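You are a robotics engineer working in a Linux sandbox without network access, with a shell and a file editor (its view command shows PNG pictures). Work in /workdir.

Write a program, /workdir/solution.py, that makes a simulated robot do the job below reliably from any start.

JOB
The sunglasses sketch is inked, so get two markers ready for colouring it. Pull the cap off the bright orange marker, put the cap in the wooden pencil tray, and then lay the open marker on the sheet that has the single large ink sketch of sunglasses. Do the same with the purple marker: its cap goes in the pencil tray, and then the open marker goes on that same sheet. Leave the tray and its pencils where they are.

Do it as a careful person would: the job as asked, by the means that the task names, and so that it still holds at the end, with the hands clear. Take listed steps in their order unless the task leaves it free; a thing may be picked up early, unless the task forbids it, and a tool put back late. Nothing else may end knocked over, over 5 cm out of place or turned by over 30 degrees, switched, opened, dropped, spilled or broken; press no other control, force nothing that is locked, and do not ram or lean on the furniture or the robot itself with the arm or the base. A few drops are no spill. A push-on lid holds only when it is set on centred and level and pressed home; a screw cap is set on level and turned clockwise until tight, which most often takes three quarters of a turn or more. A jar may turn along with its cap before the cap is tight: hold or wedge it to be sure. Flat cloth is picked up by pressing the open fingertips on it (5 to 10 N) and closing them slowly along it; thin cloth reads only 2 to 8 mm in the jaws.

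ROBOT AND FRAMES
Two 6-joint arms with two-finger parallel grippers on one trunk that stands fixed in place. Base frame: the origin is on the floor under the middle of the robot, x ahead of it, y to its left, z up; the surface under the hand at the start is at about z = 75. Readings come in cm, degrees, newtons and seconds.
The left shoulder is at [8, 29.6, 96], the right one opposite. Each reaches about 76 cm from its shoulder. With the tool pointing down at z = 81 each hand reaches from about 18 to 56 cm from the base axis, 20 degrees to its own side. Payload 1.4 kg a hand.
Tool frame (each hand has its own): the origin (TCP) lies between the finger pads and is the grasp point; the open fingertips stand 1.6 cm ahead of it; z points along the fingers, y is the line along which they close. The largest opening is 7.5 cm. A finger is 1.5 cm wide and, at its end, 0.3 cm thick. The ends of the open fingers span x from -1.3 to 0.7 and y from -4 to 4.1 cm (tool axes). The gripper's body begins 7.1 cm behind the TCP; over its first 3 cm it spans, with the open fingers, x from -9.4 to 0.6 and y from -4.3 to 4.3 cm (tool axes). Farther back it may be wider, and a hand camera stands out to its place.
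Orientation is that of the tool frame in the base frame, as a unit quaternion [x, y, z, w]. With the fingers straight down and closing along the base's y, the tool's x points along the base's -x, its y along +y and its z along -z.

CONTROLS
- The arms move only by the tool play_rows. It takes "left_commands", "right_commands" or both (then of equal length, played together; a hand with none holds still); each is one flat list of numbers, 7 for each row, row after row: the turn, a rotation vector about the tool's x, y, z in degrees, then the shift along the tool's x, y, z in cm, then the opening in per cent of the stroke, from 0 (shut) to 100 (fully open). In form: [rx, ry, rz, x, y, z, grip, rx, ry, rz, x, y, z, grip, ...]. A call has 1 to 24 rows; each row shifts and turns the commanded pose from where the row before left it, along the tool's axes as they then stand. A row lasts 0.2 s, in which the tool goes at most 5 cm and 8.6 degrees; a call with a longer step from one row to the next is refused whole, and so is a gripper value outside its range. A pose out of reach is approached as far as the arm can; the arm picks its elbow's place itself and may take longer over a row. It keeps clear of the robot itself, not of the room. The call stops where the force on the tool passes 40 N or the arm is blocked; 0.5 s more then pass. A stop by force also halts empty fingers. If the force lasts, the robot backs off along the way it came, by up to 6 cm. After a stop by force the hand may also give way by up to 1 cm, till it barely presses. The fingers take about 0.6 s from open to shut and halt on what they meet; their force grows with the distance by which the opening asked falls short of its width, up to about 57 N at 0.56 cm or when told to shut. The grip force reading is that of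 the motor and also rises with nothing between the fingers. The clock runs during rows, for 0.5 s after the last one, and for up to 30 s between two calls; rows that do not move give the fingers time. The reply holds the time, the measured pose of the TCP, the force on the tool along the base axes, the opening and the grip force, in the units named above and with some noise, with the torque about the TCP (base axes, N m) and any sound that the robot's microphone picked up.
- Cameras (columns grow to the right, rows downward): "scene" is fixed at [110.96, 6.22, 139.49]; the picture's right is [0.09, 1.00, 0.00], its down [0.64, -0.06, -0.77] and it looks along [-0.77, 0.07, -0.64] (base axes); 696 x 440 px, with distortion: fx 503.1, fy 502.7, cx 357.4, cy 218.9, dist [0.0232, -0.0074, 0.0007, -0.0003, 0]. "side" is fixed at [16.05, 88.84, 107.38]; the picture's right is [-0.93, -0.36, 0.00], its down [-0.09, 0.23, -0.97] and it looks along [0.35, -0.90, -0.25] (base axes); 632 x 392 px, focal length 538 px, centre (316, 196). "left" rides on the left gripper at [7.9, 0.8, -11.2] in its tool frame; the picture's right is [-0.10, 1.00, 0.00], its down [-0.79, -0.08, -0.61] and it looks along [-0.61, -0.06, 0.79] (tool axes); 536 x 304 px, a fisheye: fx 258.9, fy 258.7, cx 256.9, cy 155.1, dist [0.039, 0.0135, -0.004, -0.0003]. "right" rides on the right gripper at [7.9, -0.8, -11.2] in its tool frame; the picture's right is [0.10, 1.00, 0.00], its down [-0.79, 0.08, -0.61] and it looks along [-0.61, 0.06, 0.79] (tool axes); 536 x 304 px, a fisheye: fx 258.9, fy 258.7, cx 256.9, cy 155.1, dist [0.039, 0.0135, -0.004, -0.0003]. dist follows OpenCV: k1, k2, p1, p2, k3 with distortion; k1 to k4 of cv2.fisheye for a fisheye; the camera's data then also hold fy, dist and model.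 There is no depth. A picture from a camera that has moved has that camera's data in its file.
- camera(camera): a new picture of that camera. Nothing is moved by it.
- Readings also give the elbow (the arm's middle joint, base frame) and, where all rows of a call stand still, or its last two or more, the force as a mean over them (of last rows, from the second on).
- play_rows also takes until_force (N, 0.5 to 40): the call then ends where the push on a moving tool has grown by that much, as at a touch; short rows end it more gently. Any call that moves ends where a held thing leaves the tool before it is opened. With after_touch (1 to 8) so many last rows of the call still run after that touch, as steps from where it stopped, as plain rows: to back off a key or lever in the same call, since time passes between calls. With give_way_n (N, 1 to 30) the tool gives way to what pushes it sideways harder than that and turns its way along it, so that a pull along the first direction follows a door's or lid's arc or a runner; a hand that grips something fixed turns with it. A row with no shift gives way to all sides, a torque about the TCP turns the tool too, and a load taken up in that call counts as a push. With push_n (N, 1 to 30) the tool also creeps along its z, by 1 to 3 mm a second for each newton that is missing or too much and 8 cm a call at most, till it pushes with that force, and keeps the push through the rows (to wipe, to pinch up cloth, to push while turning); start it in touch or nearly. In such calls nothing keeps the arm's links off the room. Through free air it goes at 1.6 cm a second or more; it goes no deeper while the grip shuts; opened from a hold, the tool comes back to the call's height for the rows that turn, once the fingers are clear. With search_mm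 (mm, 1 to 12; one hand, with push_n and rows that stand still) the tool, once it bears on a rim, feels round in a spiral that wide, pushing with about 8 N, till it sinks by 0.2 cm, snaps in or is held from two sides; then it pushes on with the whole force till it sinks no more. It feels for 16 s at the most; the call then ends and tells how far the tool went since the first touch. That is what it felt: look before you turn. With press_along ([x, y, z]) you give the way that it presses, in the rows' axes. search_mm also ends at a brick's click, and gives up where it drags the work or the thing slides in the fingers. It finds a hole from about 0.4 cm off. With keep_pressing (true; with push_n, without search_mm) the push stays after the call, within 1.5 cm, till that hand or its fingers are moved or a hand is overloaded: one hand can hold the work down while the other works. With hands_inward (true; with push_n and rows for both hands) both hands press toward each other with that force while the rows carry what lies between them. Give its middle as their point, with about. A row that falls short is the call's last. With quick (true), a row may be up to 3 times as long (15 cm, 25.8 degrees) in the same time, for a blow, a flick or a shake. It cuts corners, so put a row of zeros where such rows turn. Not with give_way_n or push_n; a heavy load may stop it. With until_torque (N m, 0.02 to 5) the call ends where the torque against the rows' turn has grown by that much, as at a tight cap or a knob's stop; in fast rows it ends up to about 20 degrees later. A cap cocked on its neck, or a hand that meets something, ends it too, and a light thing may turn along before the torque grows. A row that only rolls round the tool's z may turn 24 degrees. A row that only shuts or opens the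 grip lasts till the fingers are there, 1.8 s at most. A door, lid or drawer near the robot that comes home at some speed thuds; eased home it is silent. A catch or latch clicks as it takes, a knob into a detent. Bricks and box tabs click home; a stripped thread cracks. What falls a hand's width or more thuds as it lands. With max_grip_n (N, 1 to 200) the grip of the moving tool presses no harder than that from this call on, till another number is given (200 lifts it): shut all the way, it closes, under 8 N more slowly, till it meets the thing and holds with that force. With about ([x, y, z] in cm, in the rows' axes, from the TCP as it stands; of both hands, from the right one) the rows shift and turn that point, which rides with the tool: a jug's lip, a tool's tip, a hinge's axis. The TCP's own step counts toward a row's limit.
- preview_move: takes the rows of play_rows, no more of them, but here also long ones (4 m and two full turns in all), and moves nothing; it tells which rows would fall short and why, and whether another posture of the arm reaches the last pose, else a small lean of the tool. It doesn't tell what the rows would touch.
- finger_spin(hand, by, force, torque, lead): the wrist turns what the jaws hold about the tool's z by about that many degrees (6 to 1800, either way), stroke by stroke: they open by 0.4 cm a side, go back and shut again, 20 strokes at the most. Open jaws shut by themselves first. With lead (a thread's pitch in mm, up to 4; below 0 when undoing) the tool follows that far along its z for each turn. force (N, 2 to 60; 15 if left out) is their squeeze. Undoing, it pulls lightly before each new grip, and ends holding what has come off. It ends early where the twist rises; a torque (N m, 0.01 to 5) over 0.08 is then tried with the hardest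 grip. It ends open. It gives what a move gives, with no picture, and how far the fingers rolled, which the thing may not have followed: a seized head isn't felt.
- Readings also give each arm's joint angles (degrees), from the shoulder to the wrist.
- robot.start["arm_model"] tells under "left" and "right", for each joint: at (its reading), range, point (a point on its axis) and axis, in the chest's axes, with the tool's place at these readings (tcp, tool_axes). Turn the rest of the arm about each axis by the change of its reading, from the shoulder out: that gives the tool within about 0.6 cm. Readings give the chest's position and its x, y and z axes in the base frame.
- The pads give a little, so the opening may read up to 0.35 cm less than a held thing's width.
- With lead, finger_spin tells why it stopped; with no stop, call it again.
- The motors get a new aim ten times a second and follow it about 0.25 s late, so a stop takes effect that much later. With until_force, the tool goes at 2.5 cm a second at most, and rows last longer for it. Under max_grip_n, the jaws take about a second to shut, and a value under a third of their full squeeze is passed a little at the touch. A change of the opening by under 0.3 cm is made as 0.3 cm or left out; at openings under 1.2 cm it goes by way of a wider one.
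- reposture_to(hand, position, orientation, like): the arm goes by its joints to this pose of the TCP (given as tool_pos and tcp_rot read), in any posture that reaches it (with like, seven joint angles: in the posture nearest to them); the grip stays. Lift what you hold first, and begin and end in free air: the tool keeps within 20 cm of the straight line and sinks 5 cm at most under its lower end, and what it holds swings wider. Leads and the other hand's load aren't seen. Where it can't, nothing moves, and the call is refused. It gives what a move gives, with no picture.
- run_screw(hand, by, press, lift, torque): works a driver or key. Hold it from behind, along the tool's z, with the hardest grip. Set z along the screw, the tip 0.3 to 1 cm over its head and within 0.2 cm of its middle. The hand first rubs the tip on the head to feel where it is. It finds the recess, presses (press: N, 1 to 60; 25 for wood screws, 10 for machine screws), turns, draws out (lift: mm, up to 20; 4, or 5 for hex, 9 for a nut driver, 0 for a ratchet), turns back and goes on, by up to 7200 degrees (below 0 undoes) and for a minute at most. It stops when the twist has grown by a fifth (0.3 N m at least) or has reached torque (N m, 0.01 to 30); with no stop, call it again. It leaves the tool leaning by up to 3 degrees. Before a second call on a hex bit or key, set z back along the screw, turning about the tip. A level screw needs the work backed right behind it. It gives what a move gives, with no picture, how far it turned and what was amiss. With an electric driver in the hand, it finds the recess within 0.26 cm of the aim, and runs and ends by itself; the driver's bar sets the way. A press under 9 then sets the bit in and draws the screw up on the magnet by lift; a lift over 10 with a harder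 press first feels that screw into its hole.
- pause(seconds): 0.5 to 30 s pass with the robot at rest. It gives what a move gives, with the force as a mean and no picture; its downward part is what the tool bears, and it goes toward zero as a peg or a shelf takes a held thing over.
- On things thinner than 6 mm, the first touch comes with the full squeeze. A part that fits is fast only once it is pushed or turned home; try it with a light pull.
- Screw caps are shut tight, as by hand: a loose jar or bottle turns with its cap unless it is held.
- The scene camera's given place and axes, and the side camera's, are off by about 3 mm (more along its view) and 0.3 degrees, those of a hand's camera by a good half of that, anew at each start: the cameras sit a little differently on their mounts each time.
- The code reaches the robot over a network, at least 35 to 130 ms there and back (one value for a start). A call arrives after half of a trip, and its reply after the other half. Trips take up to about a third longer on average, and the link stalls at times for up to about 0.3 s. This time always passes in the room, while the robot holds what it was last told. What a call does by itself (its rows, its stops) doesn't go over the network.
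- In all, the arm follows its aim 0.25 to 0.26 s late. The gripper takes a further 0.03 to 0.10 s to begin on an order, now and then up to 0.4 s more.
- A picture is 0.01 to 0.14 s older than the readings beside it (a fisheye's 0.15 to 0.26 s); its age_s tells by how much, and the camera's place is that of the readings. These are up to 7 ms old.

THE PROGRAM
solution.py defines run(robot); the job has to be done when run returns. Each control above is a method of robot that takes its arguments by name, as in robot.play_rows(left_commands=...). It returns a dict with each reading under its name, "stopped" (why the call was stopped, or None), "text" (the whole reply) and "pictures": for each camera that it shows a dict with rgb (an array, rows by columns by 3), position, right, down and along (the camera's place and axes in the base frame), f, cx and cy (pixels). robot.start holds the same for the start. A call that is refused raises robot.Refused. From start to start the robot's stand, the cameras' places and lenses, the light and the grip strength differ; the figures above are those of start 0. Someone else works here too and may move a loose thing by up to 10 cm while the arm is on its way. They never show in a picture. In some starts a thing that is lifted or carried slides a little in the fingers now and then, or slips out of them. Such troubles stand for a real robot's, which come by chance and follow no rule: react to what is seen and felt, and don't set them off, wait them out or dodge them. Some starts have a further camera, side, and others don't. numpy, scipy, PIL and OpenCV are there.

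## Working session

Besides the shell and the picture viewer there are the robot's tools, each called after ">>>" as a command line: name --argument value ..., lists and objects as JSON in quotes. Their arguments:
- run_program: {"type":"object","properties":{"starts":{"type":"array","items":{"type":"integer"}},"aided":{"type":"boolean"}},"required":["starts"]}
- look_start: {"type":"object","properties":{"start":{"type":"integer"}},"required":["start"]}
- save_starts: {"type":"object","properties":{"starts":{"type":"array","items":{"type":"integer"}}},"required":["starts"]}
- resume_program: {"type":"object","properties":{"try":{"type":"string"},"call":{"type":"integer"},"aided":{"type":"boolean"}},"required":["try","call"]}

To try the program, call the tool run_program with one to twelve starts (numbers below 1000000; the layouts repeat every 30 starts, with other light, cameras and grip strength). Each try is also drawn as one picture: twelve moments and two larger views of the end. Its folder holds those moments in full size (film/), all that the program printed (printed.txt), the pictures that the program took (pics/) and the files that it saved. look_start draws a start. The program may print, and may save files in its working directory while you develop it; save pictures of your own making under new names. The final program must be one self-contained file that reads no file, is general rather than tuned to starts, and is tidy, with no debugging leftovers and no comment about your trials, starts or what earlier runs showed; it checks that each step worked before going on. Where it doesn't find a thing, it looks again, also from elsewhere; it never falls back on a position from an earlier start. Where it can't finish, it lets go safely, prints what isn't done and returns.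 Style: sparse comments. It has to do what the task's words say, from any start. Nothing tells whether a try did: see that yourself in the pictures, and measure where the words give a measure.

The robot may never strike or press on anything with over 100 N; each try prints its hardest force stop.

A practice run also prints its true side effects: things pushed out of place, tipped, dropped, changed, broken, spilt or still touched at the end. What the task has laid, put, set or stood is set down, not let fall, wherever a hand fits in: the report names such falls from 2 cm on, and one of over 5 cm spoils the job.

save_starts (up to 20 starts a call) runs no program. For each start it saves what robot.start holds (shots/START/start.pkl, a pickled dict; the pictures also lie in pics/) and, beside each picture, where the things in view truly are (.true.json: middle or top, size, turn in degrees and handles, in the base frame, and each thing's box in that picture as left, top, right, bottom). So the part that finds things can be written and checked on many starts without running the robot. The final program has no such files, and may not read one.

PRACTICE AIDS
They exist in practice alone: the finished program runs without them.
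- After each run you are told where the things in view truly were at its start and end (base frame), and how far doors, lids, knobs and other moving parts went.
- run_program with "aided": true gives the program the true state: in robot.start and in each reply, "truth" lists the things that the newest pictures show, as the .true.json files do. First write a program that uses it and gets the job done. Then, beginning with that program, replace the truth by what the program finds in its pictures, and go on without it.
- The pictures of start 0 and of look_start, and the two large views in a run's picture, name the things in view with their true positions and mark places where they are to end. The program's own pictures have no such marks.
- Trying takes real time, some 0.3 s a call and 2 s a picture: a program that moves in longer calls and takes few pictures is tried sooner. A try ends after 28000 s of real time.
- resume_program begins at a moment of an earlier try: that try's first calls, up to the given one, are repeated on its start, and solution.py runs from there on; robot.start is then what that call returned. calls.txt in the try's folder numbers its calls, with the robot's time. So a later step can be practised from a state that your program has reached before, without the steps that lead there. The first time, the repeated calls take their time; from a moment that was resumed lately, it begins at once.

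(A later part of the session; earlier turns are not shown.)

```bash
cd /workdir; python3 -c "
import json,glob
T={}
for s in [2,5,8,11,14,17,19,21,23]:
    for c in ['scene','left','right','side']:
        for t in json.load(open(f'shots/{s}/pics/000_{c}.true.json'))['things']:
            T[(t['name'],'top' in t)]=t
for k,t in T.items(): print(t)
"
python3 -c "
import pickle,cv2,numpy as np
ims=[]
for s in [0,3,10]:
    d=pickle.load(open(f'shots/{s}/start.pkl','rb'))
    ims.append(np.hstack([d['pictures'][c]['rgb'][:,:,::-1] for c in ('right','left')]))
    for c in ('right','left'): print({a:b for a,b in d['pictures'][c].items() if a in('f','fy','cx','cy','dist')})
cv2.imwrite('view/hands.png',cv2.resize(np.vstack(ims),None,fx=1.4,fy=1.4,interpolation=cv2.INTER_CUBIC))
d=pickle.load(open(f'shots/0/start.pkl','rb'))
cv2.imwrite('view/side.png',cv2.resize(d['pictures']['side']['rgb'][:300,200:560,::-1],None,fx=3.5,fy=3.5,interpolation=cv2.INTER_CUBIC))
"
```

```text
{'name': 'carrot orange marker', 'centre': [46.5, 11.0, 75.8], 'size': [1.5, 1.5, 15.0], 'yaw': -90.0, 'tilt': 90, 'foot_top_z': [75.0, 76.5], 'box': [300, 228, 349, 264]}
{'name': 'pencil tray', 'top': [43.0, -13.0, 75.4], 'size': [6.6, 19.0], 'yaw': -90.0}
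{'name': 'sunglasses sketch', 'centre': [43.0, 30.0, 75.0], 'corners': [[60.4, 26.8, 75.0], [50.5, 46.0, 75.0], [25.6, 33.2, 75.0], [35.5, 14.0, 75.0]], 'top_z': 75.1, 'own_corners': [[25.6, 33.2, 75.0], [35.5, 14.0, 75.0], [60.4, 26.8, 75.0], [50.5, 46.0, 75.0]], 'lies_open': 1.0, 'box': [305, 180, 480, 257]}
{'name': 'grape purple marker', 'centre': [32.5, 2.0, 75.8], 'size': [1.5, 1.5, 15.0], 'yaw': -90.0, 'tilt': 90, 'foot_top_z': [75.0, 76.5], 'box': [224, 219, 267, 254]}
{'name': 'white 2H pencil', 'centre': [42.7, -15.1, 75.7], 'size': [0.8, 0.7, 17.4], 'yaw': 90.0, 'tilt': 90, 'foot_top_z': [75.4, 76.1], 'box': [150, 269, 203, 329]}
{'name': 'red 2B pencil', 'centre': [42.9, -13.0, 75.7], 'size': [0.8, 0.7, 17.4], 'yaw': 90.0, 'tilt': 90, 'foot_top_z': [75.4, 76.1], 'box': [163, 265, 218, 323]}
{'name': 'pencil tray', 'centre': [43.0, -13.0, 75.8], 'size': [7.5, 20.0, 1.6], 'yaw': -90.0, 'tilt': 0, 'foot_top_z': [75.0, 76.6], 'box': [137, 250, 245, 342]}
{'name': 'green HB pencil', 'centre': [43.1, -10.9, 75.7], 'size': [0.8, 0.7, 17.4], 'yaw': 90.0, 'tilt': 90, 'foot_top_z': [75.4, 76.1], 'box': [176, 261, 232, 317]}
{'name': 'grape purple marker cap', 'centre': [26.1, 2.0, 75.8], 'size': [1.5, 1.5, 3.9], 'yaw': -90.0, 'tilt': 90, 'foot_top_z': [75.0, 76.5], 'box': [214, 212, 229, 225]}
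{'name': 'carrot orange marker cap', 'centre': [52.9, 11.0, 75.8], 'size': [1.5, 1.5, 3.9], 'yaw': -90.0, 'tilt': 90, 'foot_top_z': [75.0, 76.5], 'box': [344, 256, 367, 275]}
{'name': 'black felt pen cap', 'centre': [63.6, -26.2, 75.7], 'size': [1.2, 1.3, 4.7], 'yaw': -120.0, 'tilt': 90, 'foot_top_z': [75.0, 76.3]}
{'name': 'blank sheet', 'centre': [63.4, 53.2, 75.0], 'corners': [[81.0, 51.7, 75.0], [60.4, 70.6, 75.0], [45.8, 54.7, 75.0], [66.3, 35.8, 75.0]], 'top_z': 75.1, 'own_corners': [[60.4, 70.6, 75.0], [45.8, 54.7, 75.0], [66.3, 35.8, 75.0], [81.0, 51.7, 75.0]], 'lies_open': 1.0, 'box': [488, 185, 632, 259]}
{'name': 'eraser', 'centre': [58.0, -41.0, 75.6], 'size': [6.0, 2.3, 1.3], 'yaw': -20.0, 'tilt': 0, 'foot_top_z': [75.0, 76.3]}
{'name': 'ruler roller', 'centre': [75.5, -15.8, 75.9], 'moves': 'turns', 'axis': [0.49, -0.87, 0.0], 'pivot': [75.5, -15.8, 75.9], 'now': 0.1, 'shut_open': [0.0, 360.0], 'box': [327, 385, 343, 392]}
{'name': 'rolling ruler', 'centre': [77.3, -14.8, 76.0], 'size': [30.0, 6.4, 2.0], 'yaw': -61.0, 'tilt': 0, 'foot_top_z': [75.0, 77.0], 'box': [325, 368, 395, 392]}
{'name': 'caliper slide', 'centre': [57.7, -51.7, 75.3], 'handles': [[58.3, -52.5, 75.4]], 'moves': 'slides', 'axis': [0.0, -1.0, 0.0], 'now': 0.0, 'shut_open': [0.0, 15.0], 'box': [0, 218, 26, 228]}
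{'f': 258.9, 'cx': 256.9, 'cy': 155.1, 'fy': 258.7, 'dist': array([ 0.039 ,  0.0135, -0.004 , -0.0003])}
{'f': 258.9, 'cx': 256.9, 'cy': 155.1, 'fy': 258.7, 'dist': array([ 0.039 ,  0.0135, -0.004 , -0.0003])}
{'f': 258.9, 'cx': 256.9, 'cy': 155.1, 'fy': 258.7, 'dist': array([ 0.039 ,  0.0135, -0.004 , -0.0003])}
{'f': 258.9, 'cx': 256.9, 'cy': 155.1, 'fy': 258.7, 'dist': array([ 0.039 ,  0.0135, -0.004 , -0.0003])}
{'f': 258.9, 'cx': 256.9, 'cy': 155.1, 'fy': 258.7, 'dist': array([ 0.039 ,  0.0135, -0.004 , -0.0003])}
{'f': 258.9, 'cx': 256.9, 'cy': 155.1, 'fy': 258.7, 'dist': array([ 0.039 ,  0.0135, -0.004 , -0.0003])}
```

View /workdir/view/hands.png

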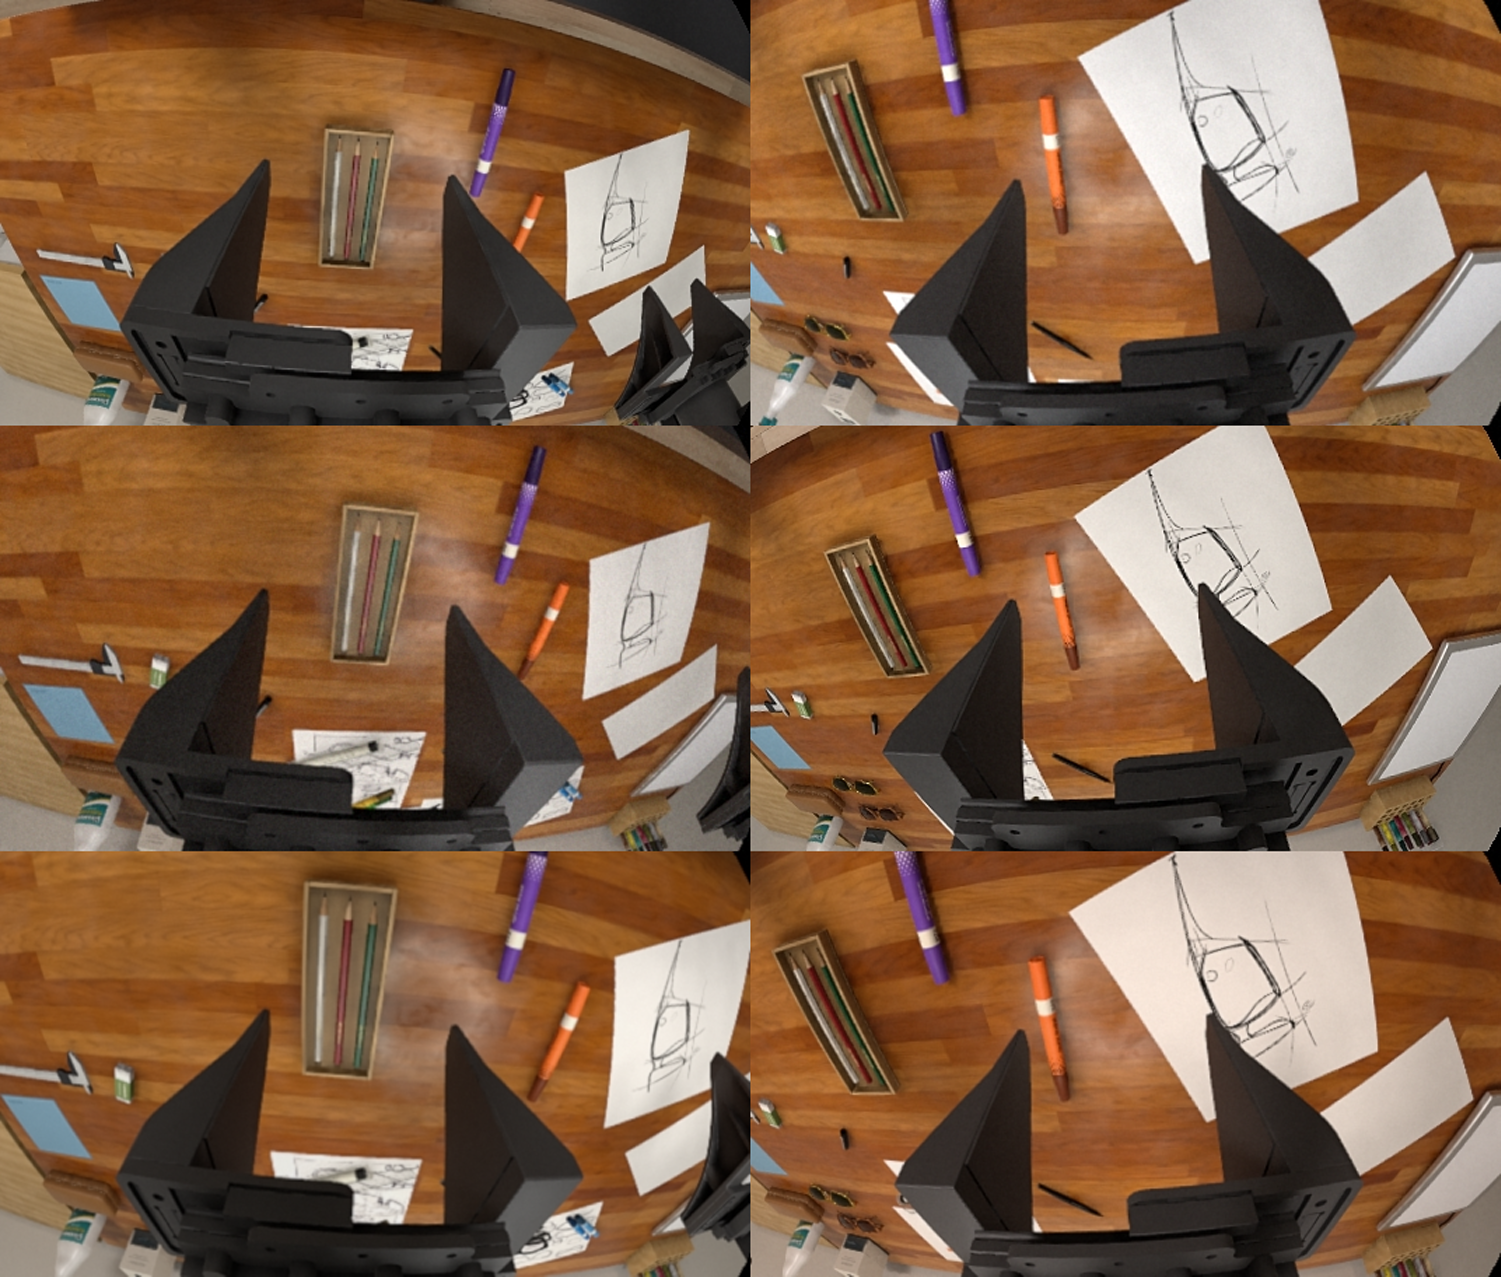

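View /workdir/view/side.png

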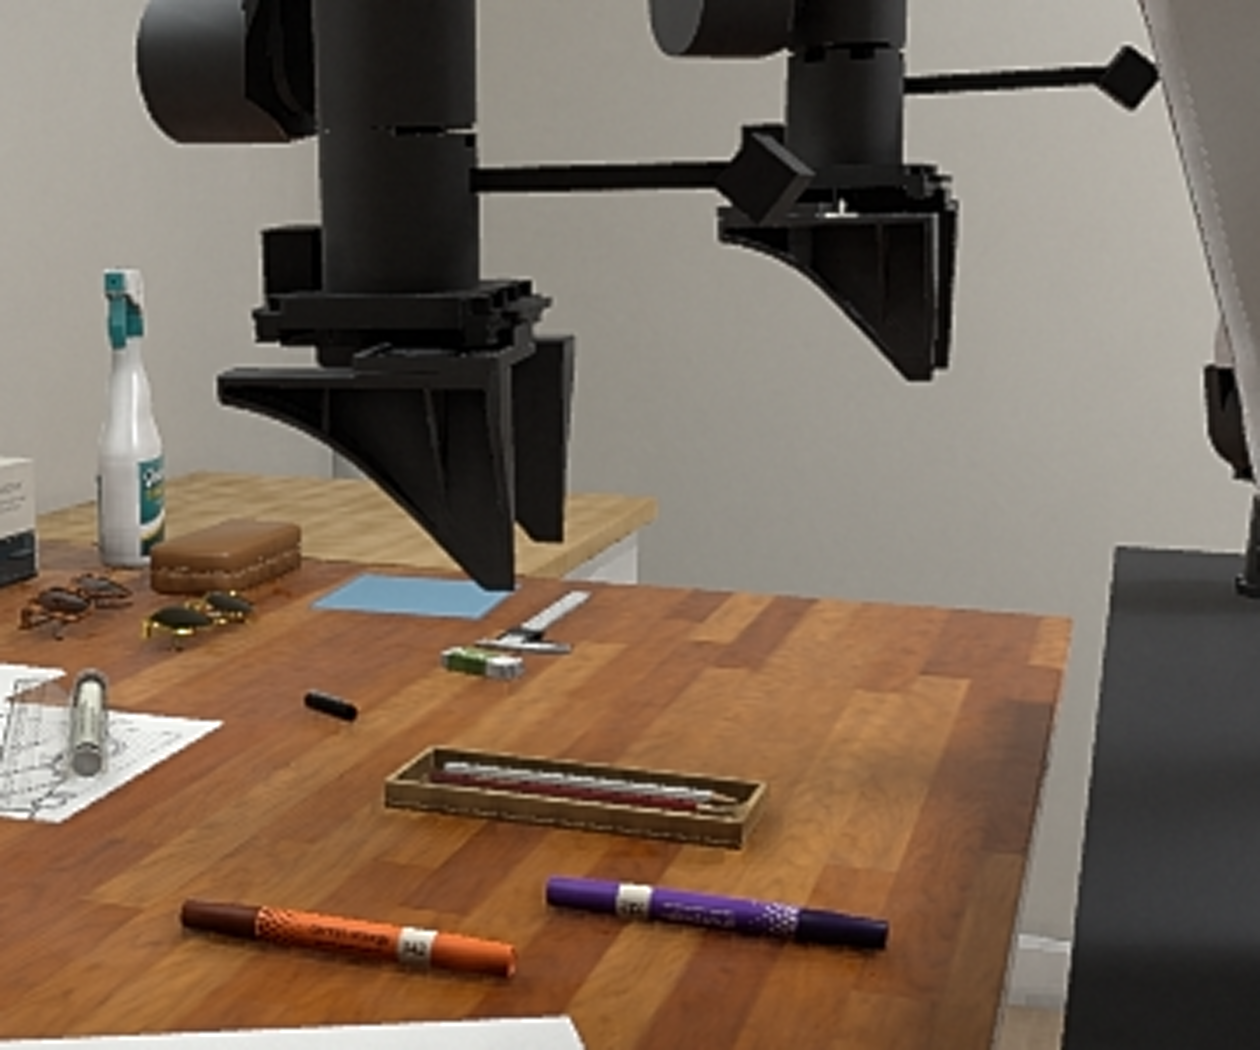

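```bash
cd /workdir; mkdir -p dev; cat > dev/util.py <<'EOF'
import numpy as np, cv2, pickle, json, glob
def project(pic, P):
    P=np.asarray(P,float); d=P-np.asarray(pic['position'])
    x=d@np.asarray(pic['right']); y=d@np.asarray(pic['down']); z=d@np.asarray(pic['along'])
    k=pic.get('dist'); m=pic.get('model')
    if m=='fisheye':
        r=np.hypot(x,y)+1e-9; t=np.arctan2(r,z); t2=t*t
        s=t*(1+t2*(k[0]+t2*(k[1]+t2*(k[2]+t2*k[3]))))/r
        a,b=x*s,y*s
    else:
        z=np.maximum(z,1e-3); a,b=x/z,y/z
        if k is not None:
            r2=np.minimum(a*a+b*b,2); g=1+r2*(k[0]+r2*(k[1]+r2*k[4]))
            a,b=a*g+2*k[2]*a*b+k[3]*(r2+2*a*a), b*g+k[2]*(r2+2*b*b)+2*k[3]*a*b
    return np.stack([pic['f']*a+pic['cx'],pic.get('fy',pic['f'])*b+pic['cy']],-1)
def truth(s):
    T={}
    for f in glob.glob(f'/workdir/shots/{s}/pics/*.true.json'):
        for t in json.load(open(f))['things']:
            if 'centre' in t: T[t['name']]=t
    return T
def start(s): return pickle.load(open(f'/workdir/shots/{s}/start.pkl','rb'))
def top(pic,z=75,x0=15,x1=75,y0=-40,y1=60,ppc=6):
    X,Y=np.meshgrid(np.arange(x0,x1,1/ppc),np.arange(y0,y1,1/ppc),indexing='ij')
    uv=project(pic,np.stack([X,Y,np.full_like(X,z)],-1)).astype(np.float32)
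    return cv2.remap(pic['rgb'],uv[...,0],uv[...,1],cv2.INTER_LINEAR)
EOF
python3 -c "
import sys; sys.path.insert(0,'dev')
from util import *
rows=[]
for s in [0,2,9,21]:
    d=start(s);T=truth(s);r=[]
    for c in ['scene','left','right']:
        im=top(d['pictures'][c],z=75.4,ppc=5)[:,:,::-1].copy()
        pts=[t['centre'] for t in T.values()]+T['sunglasses sketch']['corners']
        for p in pts: cv2.drawMarker(im,(int((p[1]+40)*5),int((p[0]-15)*5)),(0,255,0),0,5)
        r.append(im)
    rows.append(np.hstack(r))
cv2.imwrite('view/a.png',np.vstack(rows))
"
```

```text
(no output)
```

View /workdir/view/a.png

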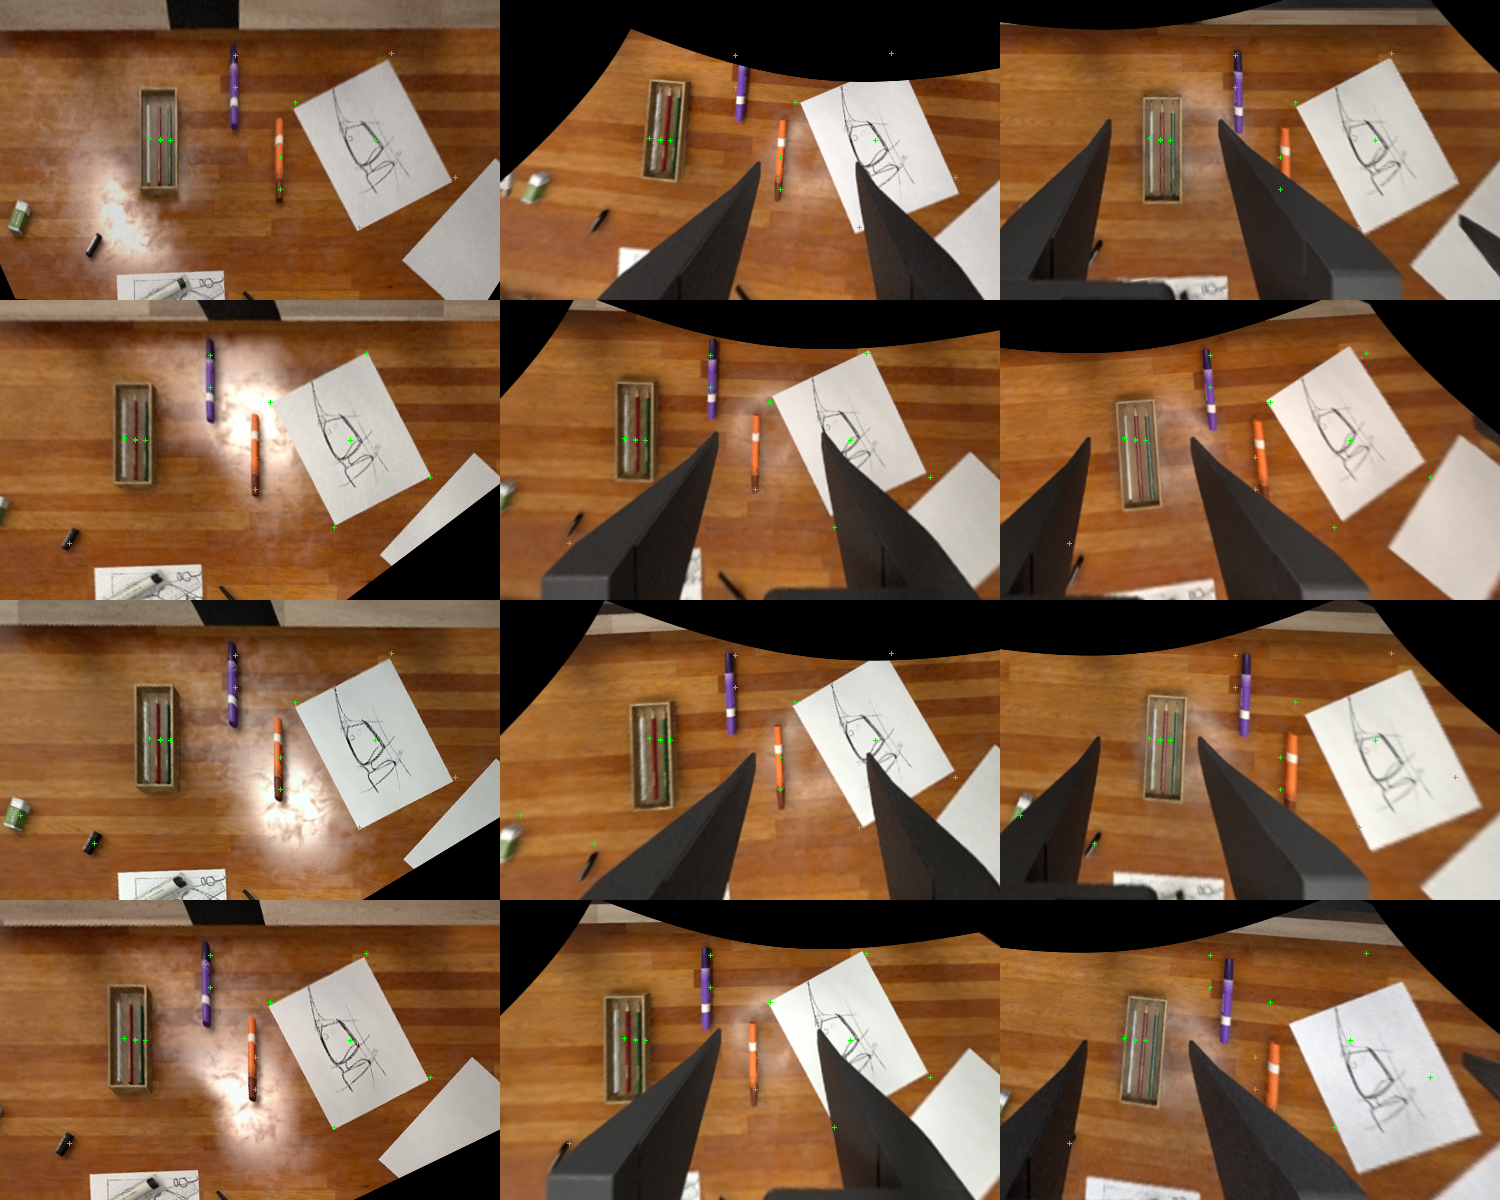

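```bash
cd /workdir; cat > solution.py <<'EOF'
import numpy as np, os, sys, time
from scipy.spatial.transform import Rotation as Rot

def run(robot):
    print(os.getcwd(), __file__ if '__file__' in globals() else None, os.path.exists('/workdir/dev/util.py'))
    print([a for a in dir(robot) if not a.startswith('_')])
    s=robot.start
    print(s.keys())
    def show(r,tag,h='left'):
        R=Rot.from_quat(r[h+'_tcp_rot']); D=Rot.from_quat([0,1,0,0])
        print(tag,r['time_s'],r[h+'_tool_pos'],np.round((R*D.inv()).as_rotvec(degrees=True),1),r[h+'_ft_force'],r[h+'_width'],r[h+'_grasp_force'],r['stopped'],list(r['pictures']))
    show(s,'start')
    r=robot.play_rows(left_commands=[0,0,0,0,0,0,100]*2); show(r,'zero'); print(r['text']); print(r.keys())
    r=robot.play_rows(left_commands=[0,0,0,0,0,2,100]*5); show(r,'down10')
    for i in range(3):
        r=robot.play_rows(left_commands=[0,0,0,0,0,0,100]*2); show(r,'zero')
    for i in range(6):
        r=robot.play_rows(left_commands=[0,0,0,0,0.2,0,100]); show(r,'y+.2')
    for i in range(8):
        r=robot.play_rows(left_commands=[0,0,0,0,-0.2,0,100]); show(r,'y-.2')
    for i in range(6):
        r=robot.play_rows(left_commands=[0,0,0,0.2,0,0,100]); show(r,'x+.2')
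    for i in range(8):
        r=robot.play_rows(left_commands=[0,0,0,-0.2,0,0,100]); show(r,'x-.2')
    for i in range(8):
        r=robot.play_rows(left_commands=[0,0,0,0,0,-0.2,100]); show(r,'z-.2')
    for i in range(8):
        r=robot.play_rows(left_commands=[0,0,0,0,0,0.2,100]); show(r,'z+.2')
    r=robot.play_rows(left_commands=[0,0,0,2,-2,0,30]*3); show(r,'aside')
    r=robot.play_rows(left_commands=[0,0,0,0,0,2,30]*3); show(r,'down6')
    for i in range(18):
        r=robot.play_rows(left_commands=[0,0,0,0,0,0.3,30]); show(r,'z+.3')
    c=robot.camera(camera='left'); print(c.keys(), c['text'])
    robot.camera(camera='side')
    r=robot.play_rows(left_commands=[0,0,0,0,0,-2,30]*3); show(r,'up')
    r=robot.play_rows(left_commands=[0,0,0,0,0,0.4,30]*17,until_force=5); show(r,'touch'); print(r['text'])
    r=robot.play_rows(left_commands=[0,0,0,0,0,0,30]*2); show(r,'zero')
    r=robot.play_rows(left_commands=[0,0,0,0,0,-2,30]*3); show(r,'up')
    r=robot.preview_move(left_commands=[0,0,150,0,0,0,30]); print(r)
    r=robot.preview_move(left_commands=[0,0,0,0,-30,-15,30]); print(r)
    r=robot.play_rows(left_commands=[0,0,0,0,0,0,0]); show(r,'shut')
    robot.camera(camera='left')
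    r=robot.pause(seconds=1); show(r,'pause')
EOF
```

```text
(no output)
```

>>> run_program --starts '[0]' --aided true

```text
start 0: the program ran to its end; ended at 66 s after 80 calls; force stops 0; side effects: none; picture: runs/003_start0/film.png
truly, at the start (base frame, cm): carrot orange marker middle [46.5, 16.0, 75.8], turned -90.0 degrees; pencil tray top [43.0, -8.0, 75.4], turned -90.0 degrees; sunglasses sketch middle [43.0, 35.0, 75.0], its own corners [[25.6, 38.2, 75.0], [35.5, 19.0, 75.0], [60.4, 31.8, 75.0], [50.5, 51.0, 75.0]], 100% lying open; grape purple marker middle [32.5, 7.0, 75.8], turned -90.0 degrees; carrot orange marker cap middle [52.9, 16.0, 75.8], turned -90.0 degrees; grape purple marker cap middle [26.1, 7.0, 75.8], turned -90.0 degrees; white 2H pencil middle [42.7, -10.1, 75.7], turned 90.0 degrees; pencil tray middle [43.0, -8.0, 75.8], turned -90.0 degrees; red 2B pencil middle [42.9, -8.0, 75.7], turned 90.0 degrees; green HB pencil middle [43.1, -5.9, 75.7], turned 90.0 degrees
truly, at the end (base frame, cm): carrot orange marker middle [46.5, 16.0, 75.8], turned -90.0 degrees; pencil tray top [43.0, -8.0, 75.4], turned -90.0 degrees; sunglasses sketch middle [43.0, 35.0, 75.0], its own corners [[25.6, 38.2, 75.0], [35.5, 19.0, 75.0], [60.4, 31.8, 75.0], [50.5, 51.0, 75.0]], 100% lying open; grape purple marker middle [32.5, 7.0, 75.8], turned -90.0 degrees; grape purple marker cap middle [26.1, 7.0, 75.8], turned -90.0 degrees; carrot orange marker cap middle [52.9, 16.0, 75.8], turned -90.0 degrees; green HB pencil middle [43.1, -5.9, 75.7], turned 90.0 degrees; pencil tray middle [43.0, -8.0, 75.8], turned -90.0 degrees; red 2B pencil middle [42.9, -8.0, 75.7], turned 90.0 degrees; white 2H pencil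 middle [42.7, -10.1, 75.7], turned 90.0 degrees
foot_top_z': [75.4, 76.1]}, {'name': 'pencil tray', 'centre': [43.0, -8.0, 75.8], 'size': [7.5, 20.0, 1.6], 'yaw': -90.0, 'tilt': 0, 'foot_top_z': [75.0, 76.6]}, {'name': 'red 2B pencil', 'centre': [42.9, -8.0, 75.7], 'size': [0.8, 0.7, 17.4], 'yaw': 90.0, 'tilt': 90, 'foot_top_z': [75.4, 76.1]}, {'name': 'white 2H pencil', 'centre': [42.7, -10.1, 75.7], 'size': [0.8, 0.7, 17.4], 'yaw': 90.0, 'tilt': 90, 'foot_top_z': [75.4, 76.1]}], 'pictures': {}}
{'stopped': None, 'text': 'left hand would fall short: row 1 (row 1: the arm would meet the other arm; short by 18.9 cm and 0.0 degrees; no clear posture reaches the last pose from here)', 'left hand would fall short': 'row 1 (row 1: the arm would meet the other arm; short by 18.9 cm and 0.0 degrees; no clear posture reaches the last pose from here)', 'truth': [{'name': 'carrot orange marker', 'centre': [46.5, 16.0, 75.8], 'size': [1.5, 1.5, 15.0], 'yaw': -90.0, 'tilt': 90, 'foot_top_z': [75.0, 76.5]}, {'name': 'pencil tray', 'top': [43.0, -8.0, 75.4], 'size': [6.6, 19.0], 'yaw': -90.0}, {'name': 'sunglasses sketch', 'centre': [43.0, 35.0, 75.0], 'corners': [[60.4, 31.8, 75.0], [50.5, 51.0, 75.0], [25.6, 38.2, 75.0], [35.5, 19.0, 75.0]], 'top_z': 75.1, 'own_corners': [[25.6, 38.2, 75.0], [35.5, 19.0, 75.0], [60.4, 31.8, 75.0], [50.5, 51.0, 75.0]], 'lies_open': 1.0}, {'name': 'grape purple marker', 'centre': [32.5, 7.0, 75.8], 'size': [1.5, 1.5, 15.0], 'yaw': -90.0, 'tilt': 90, 'foot_top_z': [75.0, 76.5]}, {'name': 'grape purple marker cap', 'centre': [26.1, 7.0, 75.8], 'size': [1.5, 1.5, 3.9], 'yaw': -90.0, 'tilt': 90, 'foot_top_z': [75.0, 76.5]}, {'name': 'carrot orange marker cap', 'centre': [52.9, 16.0, 75.8], 'size': [1.5, 1.5, 3.9], 'yaw': -90.0, 'tilt': 90, 'foot_top_z':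 [75.0, 76.5]}, {'name': 'green HB pencil', 'centre': [43.1, -5.9, 75.7], 'size': [0.8, 0.7, 17.4], 'yaw': 90.0, 'tilt': 90, 'foot_top_z': [75.4, 76.1]}, {'name': 'pencil tray', 'centre': [43.0, -8.0, 75.8], 'size': [7.5, 20.0, 1.6], 'yaw': -90.0, 'tilt': 0, 'foot_top_z': [75.0, 76.6]}, {'name': 'red 2B pencil', 'centre': [42.9, -8.0, 75.7], 'size': [0.8, 0.7, 17.4], 'yaw': 90.0, 'tilt': 90, 'foot_top_z': [75.4, 76.1]}, {'name': 'white 2H pencil', 'centre': [42.7, -10.1, 75.7], 'size': [0.8, 0.7, 17.4], 'yaw': 90.0, 'tilt': 90, 'foot_top_z': [75.4, 76.1]}], 'pictures': {}}
shut 64.3 [30.92, 16.54, 82.27] [-0.5  0.8 -0.3] [0.6, -1.3, -1.6] 0.0 43.7 None []
pause 65.9 [30.92, 16.54, 82.27] [-0.5  0.8 -0.3] [-0.3, 0.3, -2.1] 0.0 43.2 None []
```

```bash
cd /workdir; ls runs runs/003_start0 runs/003_start0/pics; cut -c1-330 runs/003_start0/printed.txt; head -5 runs/003_start0/calls.txt | cut -c1-200
```

```text
runs:
003_start0

runs/003_start0:
calls.txt
film
film.png
pics
printed.txt
solution.py

runs/003_start0/pics:
000_left.json
000_left.png
000_right.json
000_right.png
000_scene.json
000_scene.png
000_side.json
000_side.png
080_left.json
080_left.png
081_side.json
081_side.png
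090_left.json
090_left.png
/workdir/runs/003_start0 solution.py True
['Refused', 'start']
dict_keys(['stopped', 'text', 'time_s', 'left_tool_pos', 'left_tcp_rot', 'left_ft_force', 'left_moment', 'left_width', 'left_grasp_force', 'left_joint angles', 'left_elbow', 'right_tool_pos', 'right_tcp_rot', 'right_ft_force', 'right_moment', 'right_width', 'right_grasp_force', 'right_joint angles', 'right_elbow', 'chest positio
start 0.0 [36.76, 22.93, 96.11] [-0.5  0.  -0.1] [0.1, 0.6, -0.1] 7.5 0.1 None ['scene', 'right', 'left', 'side']
zero 1.0 [36.76, 22.95, 96.11] [-0.5  0.  -0.1] [-0.1, -0.1, -0.4] 7.5 0.0 None []
time_s: 1.0
left_tool_pos: [36.76, 22.95, 96.11]
left_tcp_rot: [0.001, 1.0, -0.004, 0.0]
left_ft_force: [-0.1, -0.1, -0.4]
left_mean force: [-0.1, 0.02, -0.39]
left_moment: [0.02, 0.0, -0.02]
left_width: 7.5
left_grasp_force: 0.0
left_joint angles: [11.2, 19.1, 0.0, 86.5, 74.3, 89.6, 11.1]
left_elbow: [16.4, 27.91, 121.01]
right_tool_pos: [25.76, -8.55, 101.13]
right_tcp_rot: [0.0, 1.0, 0.004, -0.002]
right_ft_force: [0.0, -0.1, 0.7]
right_mean force: [-0.23, -0.29, 0.18]
right_moment: [0.02, 0.04, 0.01]
right_width: 7.5
right_grasp_force: 0.1
right_joint angles: [41.4, 11.5, 0.0, 84.8, 83.6, 89.6, 41.3]
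right_elbow: [11.41, -25.2, 121.9]
left joints allow a turn about the tool's z of: [130.0, -110.0]
chest position: [-0.01, -0.01, 96.0]
chest axes: [[1.0, 0.0, 0.0], [0.0, 1.0, 0.0], [0.0, 0.0, 1.0]]
dict_keys(['stopped', 'text', 'time_s', 'left_tool_pos', 'left_tcp_rot', 'left_ft_force', 'left_mean force', 'left_moment', 'left_width', 'left_grasp_force', 'left_joint angles', 'left_elbow', 'right_tool_pos', 'right_tcp_rot', 'right_ft_force', 'right_mean force', 'right_moment', 'right_width', 'right_grasp_force', 'right_joint
down10 2.6 [37.04, 22.85, 86.61] [-0.6 -0.7  0. ] [-0.5, -0.2, 1.8] 7.5 0.0 None []
zero 3.5 [37.04, 22.85, 86.62] [-0.6 -0.7  0. ] [0.1, 0.4, 1.8] 7.5 0.1 None []
zero 4.5 [37.04, 22.85, 86.62] [-0.6 -0.7  0. ] [-0.5, 0.4, 2.7] 7.5 0.1 None []
zero 5.5 [37.04, 22.85, 86.62] [-0.6 -0.7  0. ] [-0.5, -0.9, 1.5] 7.5 0.1 None []
y+.2 6.3 [37.03, 22.9, 86.55] [-0.6 -0.7  0. ] [-0.5, -0.8, 1.5] 7.5 0.0 None []
y+.2 7.1 [36.92, 23.12, 86.43] [-0.5 -0.3  0. ] [-0.6, 0.1, 1.2] 7.5 0.0 None []
y+.2 7.9 [36.94, 23.31, 86.43] [-0.5 -0.3  0. ] [-0.3, -0.4, 1.5] 7.5 0.1 None []
y+.2 8.6 [36.99, 23.48, 86.44] [-0.5 -0.3  0. ] [-0.2, -1.5, 1.1] 7.5 0.0 None []
y+.2 9.4 [36.95, 23.74, 86.34] [-0.5 -0.3  0. ] [0.6, -0.7, 0.9] 7.5 0.1 None []
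y+.2 10.2 [36.95, 23.93, 86.31] [-0.5 -0.3  0. ] [-1.4, 0.0, 0.9] 7.5 0.0 None []
y-.2 11.0 [36.95, 23.85, 86.31] [-0.5 -0.3 -0.1] [-1.0, -0.7, 0.9] 7.5 0.0 None []
y-.2 11.8 [36.93, 23.73, 86.3] [-0.5 -0.5 -0.2] [-0.9, 1.0, 0.7] 7.5 0.0 None []
y-.2 12.6 [36.88, 23.55, 86.3] [-0.5 -0.5 -0.3] [0.9, 0.2, 0.4] 7.5 0.2 None []
y-.2 13.3 [36.85, 23.32, 86.32] [-0.5 -0.5 -0.3] [-0.4, 0.5, 0.6] 7.5 0.0 None []
y-.2 14.1 [36.83, 23.17, 86.33] [-0.5 -0.5 -0.3] [-1.1, 0.9, 0.7] 7.5 0.2 None []
y-.2 14.9 [36.81, 23.01, 86.28] [-0.5 -0.3 -0.2] [-3.9, 0.9, 0.9] 7.5 0.0 None []
y-.2 15.7 [36.79, 22.84, 86.27] [-0.5 -0.3 -0.3] [-2.3, 0.8, 0.4] 7.5 0.1 None []
y-.2 16.5 [36.72, 22.55, 86.28] [-0.5 -0.3 -0.3] [-2.2, 0.4, 1.7] 7.5 0.0 None []
x+.2 17.3 [36.68, 22.54, 86.26] [-0.5 -0.3 -0.3] [2.8, -0.5, 0.9] 7.5 0.0 None []
x+.2 18.0 [36.45, 22.57, 86.09] [-0.5  0.1 -0.3] [1.8, 1.5, 0.3] 7.5 0.0 None []
x+.2 18.8 [36.09, 22.65, 85.87] [-0.3  0.6 -0.3] [4.6, 0.5, 1.0] 7.5 0.0 None []
x+.2 19.6 [35.94, 22.59, 85.82] [-0.3  0.6 -0.3] [3.6, -0.4, -0.3] 7.5 0.2 None []
x+.2 20.4 [35.72, 22.61, 85.9] [-0.5  0.6 -0.3] [5.1, -0.5, 0.2] 7.5 0.2 None []
x+.2 21.2 [35.55, 22.58, 85.86] [-0.5  0.6 -0.3] [3.3, -0.7, -0.5] 7.5 0.0 None []
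x-.2 22.0 [35.54, 22.58, 85.85] [-0.3  0.6 -0.3] [1.6, 0.0, 0.1] 7.5 0.1 None []
x-.2 22.7 [35.7, 22.6, 85.9] [-0.3  0.3 -0.2] [-5.6, 0.6, -1.6] 7.5 0.1 None []
x-.2 23.5 [36.16, 22.47, 86.15] [-0.5 -0.3 -0.2] [-3.7, 1.9, -0.6] 7.5 0.1 None []
x-.2 24.3 [36.4, 22.45, 86.18] [-0.5 -0.3 -0.2] [-2.1, 0.2, 0.4] 7.5 0.0 None []
x-.2 25.1 [36.52, 22.44, 86.17] [-0.5 -0.3 -0.2] [-4.6, 1.4, -0.6] 7.5 0.1 None []
x-.2 25.9 [36.7, 22.43, 86.18] [-0.5 -0.3 -0.1] [-5.1, 0.9, 0.2] 7.5 0.0 None []
x-.2 26.6 [36.86, 22.42, 86.21] [-0.5 -0.3 -0.1] [-4.8, 1.5, -0.4] 7.5 0.1 None []
x-.2 27.4 [37.02, 22.42, 86.23] [-0.5 -0.3 -0.1] [-5.8, 0.9, -1.5] 7.5 0.0 None []
z-.2 28.2 [37.14, 22.39, 86.36] [-0.5 -0.3 -0.1] [-3.3, 0.7, -0.6] 7.5 0.2 None []
z-.2 29.0 [37.0, 22.44, 86.42] [-0.6  0.  -0.1] [-2.3, 0.8, 0.0] 7.5 0.1 None []
z-.2 29.8 [37.05, 22.38, 86.59] [-0.6  0.  -0.2] [-3.5, 0.7, -1.0] 7.5 0.0 None []
z-.2 30.6 [37.02, 22.44, 86.68] [-0.5  0.2 -0.1] [-5.5, -0.6, -1.3] 7.5 0.0 None []
z-.2 31.4 [36.99, 22.49, 86.75] [-0.5  0.3 -0.1] [-5.2, 0.5, -1.7] 7.5 0.0 None []
z-.2 32.1 [36.97, 22.43, 86.89] [-0.5  0.5 -0.1] [-1.5, 0.0, -1.3] 7.5 0.1 None []
z-.2 32.9 [37.08, 22.42, 87.1] [-0.5  0.3 -0.1] [-1.6, 0.2, -1.1] 7.5 0.2 None []
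z-.2 33.7 [36.97, 22.45, 87.2] [-0.3  0.7 -0.1] [-0.7, -0.2, -1.8] 7.5 0.0 None []
z+.2 34.5 [36.99, 22.41, 87.16] [-0.3  0.6 -0.1] [-1.4, 0.8, 0.7] 7.5 0.1 None []
z+.2 35.3 [37.04, 22.39, 87.17] [-0.3  0.3 -0.2] [2.9, -0.8, 0.1] 7.5 0.1 None []
z+.2 36.1 [37.22, 22.42, 87.11] [-0.5  0.  -0.1] [1.2, 0.1, 1.4] 7.5 0.1 None []
z+.2 36.9 [37.37, 22.41, 87.05] [-0.5 -0.3 -0.1] [1.6, -0.7, 2.9] 7.5 0.0 None []
z+.2 37.6 [37.32, 22.37, 86.91] [-0.5 -0.3 -0.1] [0.8, -0.3, 1.0] 7.5 0.0 None []
z+.2 38.4 [37.37, 22.36, 86.84] [-0.6 -0.5 -0.1] [0.1, -1.0, 0.7] 7.5 0.2 None []
z+.2 39.2 [37.35, 22.37, 86.68] [-0.6 -0.5 -0.1] [-2.0, -0.3, 1.4] 7.5 0.0 None []
z+.2 40.0 [37.32, 22.38, 86.48] [-0.6 -0.6 -0.1] [0.4, -0.2, 1.6] 7.5 0.0 None []
aside 41.2 [31.13, 16.5, 86.0] [-0.6  0.3 -0.5] [1.5, -0.7, 0.0] 2.2 0.0 None []
down6 42.4 [31.36, 16.28, 80.57] [-1.1 -0.6 -0.3] [1.4, 0.0, 1.7] 2.2 0.0 None []
z+.3 43.1 [31.32, 16.29, 80.29] [-1.1 -0.5 -0.3] [-2.1, 0.9, 1.5] 2.2 0.0 None []
z+.3 43.9 [31.42, 16.27, 79.96] [-1.1 -0.6 -0.3] [0.5, -0.1, 2.0] 2.2 0.1 None []
z+.3 44.7 [31.32, 16.27, 79.61] [-1.1 -0.5 -0.3] [-3.3, 1.9, 3.1] 2.2 0.0 None []
z+.3 45.5 [31.34, 16.25, 79.45] [-1.1 -0.5 -0.3] [0.2, -0.6, 2.4] 2.2 0.1 None []
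z+.3 46.3 [31.4, 16.23, 79.04] [-1.1 -0.6 -0.3] [0.0, 0.2, 1.9] 2.2 0.1 None []
z+.3 47.1 [31.35, 16.2, 78.79] [-1.1 -0.5 -0.3] [0.7, 1.0, 1.5] 2.2 0.0 None []
z+.3 47.8 [31.39, 16.25, 78.46] [-1.  -0.5 -0.3] [-0.7, 0.6, 1.4] 2.2 0.1 None []
z+.3 48.6 [31.45, 16.22, 78.12] [-1.1 -0.5 -0.3] [0.3, 0.4, 2.6] 2.2 0.0 None []
z+.3 49.4 [31.36, 16.26, 77.86] [-1.  -0.5 -0.2] [0.1, -0.5, 1.7] 2.2 0.0 None []
z+.3 50.2 [31.46, 16.24, 77.53] [-1.1 -0.5 -0.2] [0.3, 0.4, 1.8] 2.2 0.1 None []
z+.3 51.0 [31.39, 16.2, 77.16] [-1.1 -0.5 -0.3] [0.7, -0.3, 2.2] 2.2 0.0 None []
z+.3 51.8 [31.45, 16.24, 76.92] [-1.1 -0.5 -0.2] [0.3, -0.1, 1.2] 2.2 0.0 None []
z+.3 52.5 [31.52, 16.24, 76.6] [-1.1 -0.5 -0.2] [-0.7, 0.0, 2.7] 2.2 0.0 None []
z+.3 53.3 [31.49, 16.16, 76.6] [-1.1 -0.6 -0.3] [1.2, -0.5, 3.0] 2.2 0.1 None []
z+.3 54.1 [31.49, 16.18, 76.58] [-1.1 -0.5 -0.2] [-0.9, 0.7, 5.9] 2.2 0.4 None []
z+.3 54.9 [31.49, 16.19, 76.56] [-1.1 -0.5 -0.2] [-0.9, 1.0, 9.7] 2.2 0.2 None []
z+.3 55.7 [31.48, 16.19, 76.55] [-1.1 -0.5 -0.2] [-2.0, 1.6, 11.4] 2.2 0.0 None []
z+.3 56.5 [31.47, 16.19, 76.54] [-1.1 -0.5 -0.2] [-2.2, 1.8, 12.3] 2.2 0.4 None []
dict_keys(['stopped', 'text', 'taken', 'truth', 'pictures']) taken
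up 57.8 [30.84, 16.54, 80.29] [-0.6  0.6 -0.3] [0.6, -0.6, -2.0] 2.2 0.0 None []
touch 61.0 [31.34, 16.26, 76.64] [-1.  -0.5 -0.2] [-1.0, -0.1, 0.9] 2.2 0.1 stopped in row 13 (left hand): the force on the tool changed by as much as was asked; the commanded pose now lies on the row's line, as far along as the tool got []
time_s: 61.0
left_tool_pos: [31.34, 16.26, 76.64]
left_tcp_rot: [0.002, 1.0, -0.009, 0.004]
left_ft_force: [-1.0, -0.1, 0.9]
left_moment: [0.04, 0.04, -0.03]
left_width: 2.2
left_grasp_force: 0.1
left_joint angles: [24.4, 29.6, 0.0, 120.6, 29.0, 89.3, 24.2]
left_elbow: [19.69, 23.79, 119.0]
right_tool_pos: [25.76, -8.55, 101.13]
right_tcp_rot: [0.0, 1.0, 0.004, -0.002]
right_ft_force: [0.8, -0.5, -0.3]
right_moment: [0.0, -0.01, -0.04]
right_width: 7.5
right_grasp_force: 0.0
right_joint angles: [41.4, 11.5, 0.0, 84.8, 83.6, 89.6, 41.3]
right_elbow: [11.41, -25.2, 121.9]
left joints allow a turn about the tool's z of: [150.0, -90.0]
chest position: [-0.01, -0.01, 96.0]
chest axes: [[1.0, 0.0, 0.0], [0.0, 1.0, 0.0], [0.0, 0.0, 1.0]]
stopped in row 13 (left hand): the force on the tool changed by as much as was asked; the commanded pose now lies on the row's line, as far along as the tool got
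zero 62.0 [31.35, 16.28, 76.64] [-1.  -0.5 -0.2] [0.5, 0.1, 0.2] 2.2 0.1 None []
up 63.1 [30.9, 16.55, 82.25] [-0.6  0.8 -0.2] [-0.4, 1.4, -2.6] 2.2 0.0 None []
{'stopped': None, 'text': 'every row is in reach', 'every row is in reach': '', 'truth': [{'name': 'carrot orange marker', 'centre': [46.5, 16.0, 75.8], 'size': [1.5, 1.5, 15.0], 'yaw': -90.0, 'tilt': 90, 'foot_top_z': [75.0, 76.5]}, {'name': 'pencil tray', 'top': [43.0, -8.0, 75.4], 'size': [6.6, 19.0], 'yaw': -90.0}, {'name': 
{'stopped': None, 'text': 'left hand would fall short: row 1 (row 1: the arm would meet the other arm; short by 18.9 cm and 0.0 degrees; no clear posture reaches the last pose from here)', 'left hand would fall short': 'row 1 (row 1: the arm would meet the other arm; short by 18.9 cm and 0.0 degrees; no clear posture reaches the
shut 64.3 [30.92, 16.54, 82.27] [-0.5  0.8 -0.3] [0.6, -1.3, -1.6] 0.0 43.7 None []
pause 65.9 [30.92, 16.54, 82.27] [-0.5  0.8 -0.3] [-0.3, 0.3, -2.1] 0.0 43.2 None []
1 1.0 s play_rows
2 2.6 s play_rows
3 3.5 s play_rows
4 4.5 s play_rows
5 5.5 s play_rows
```

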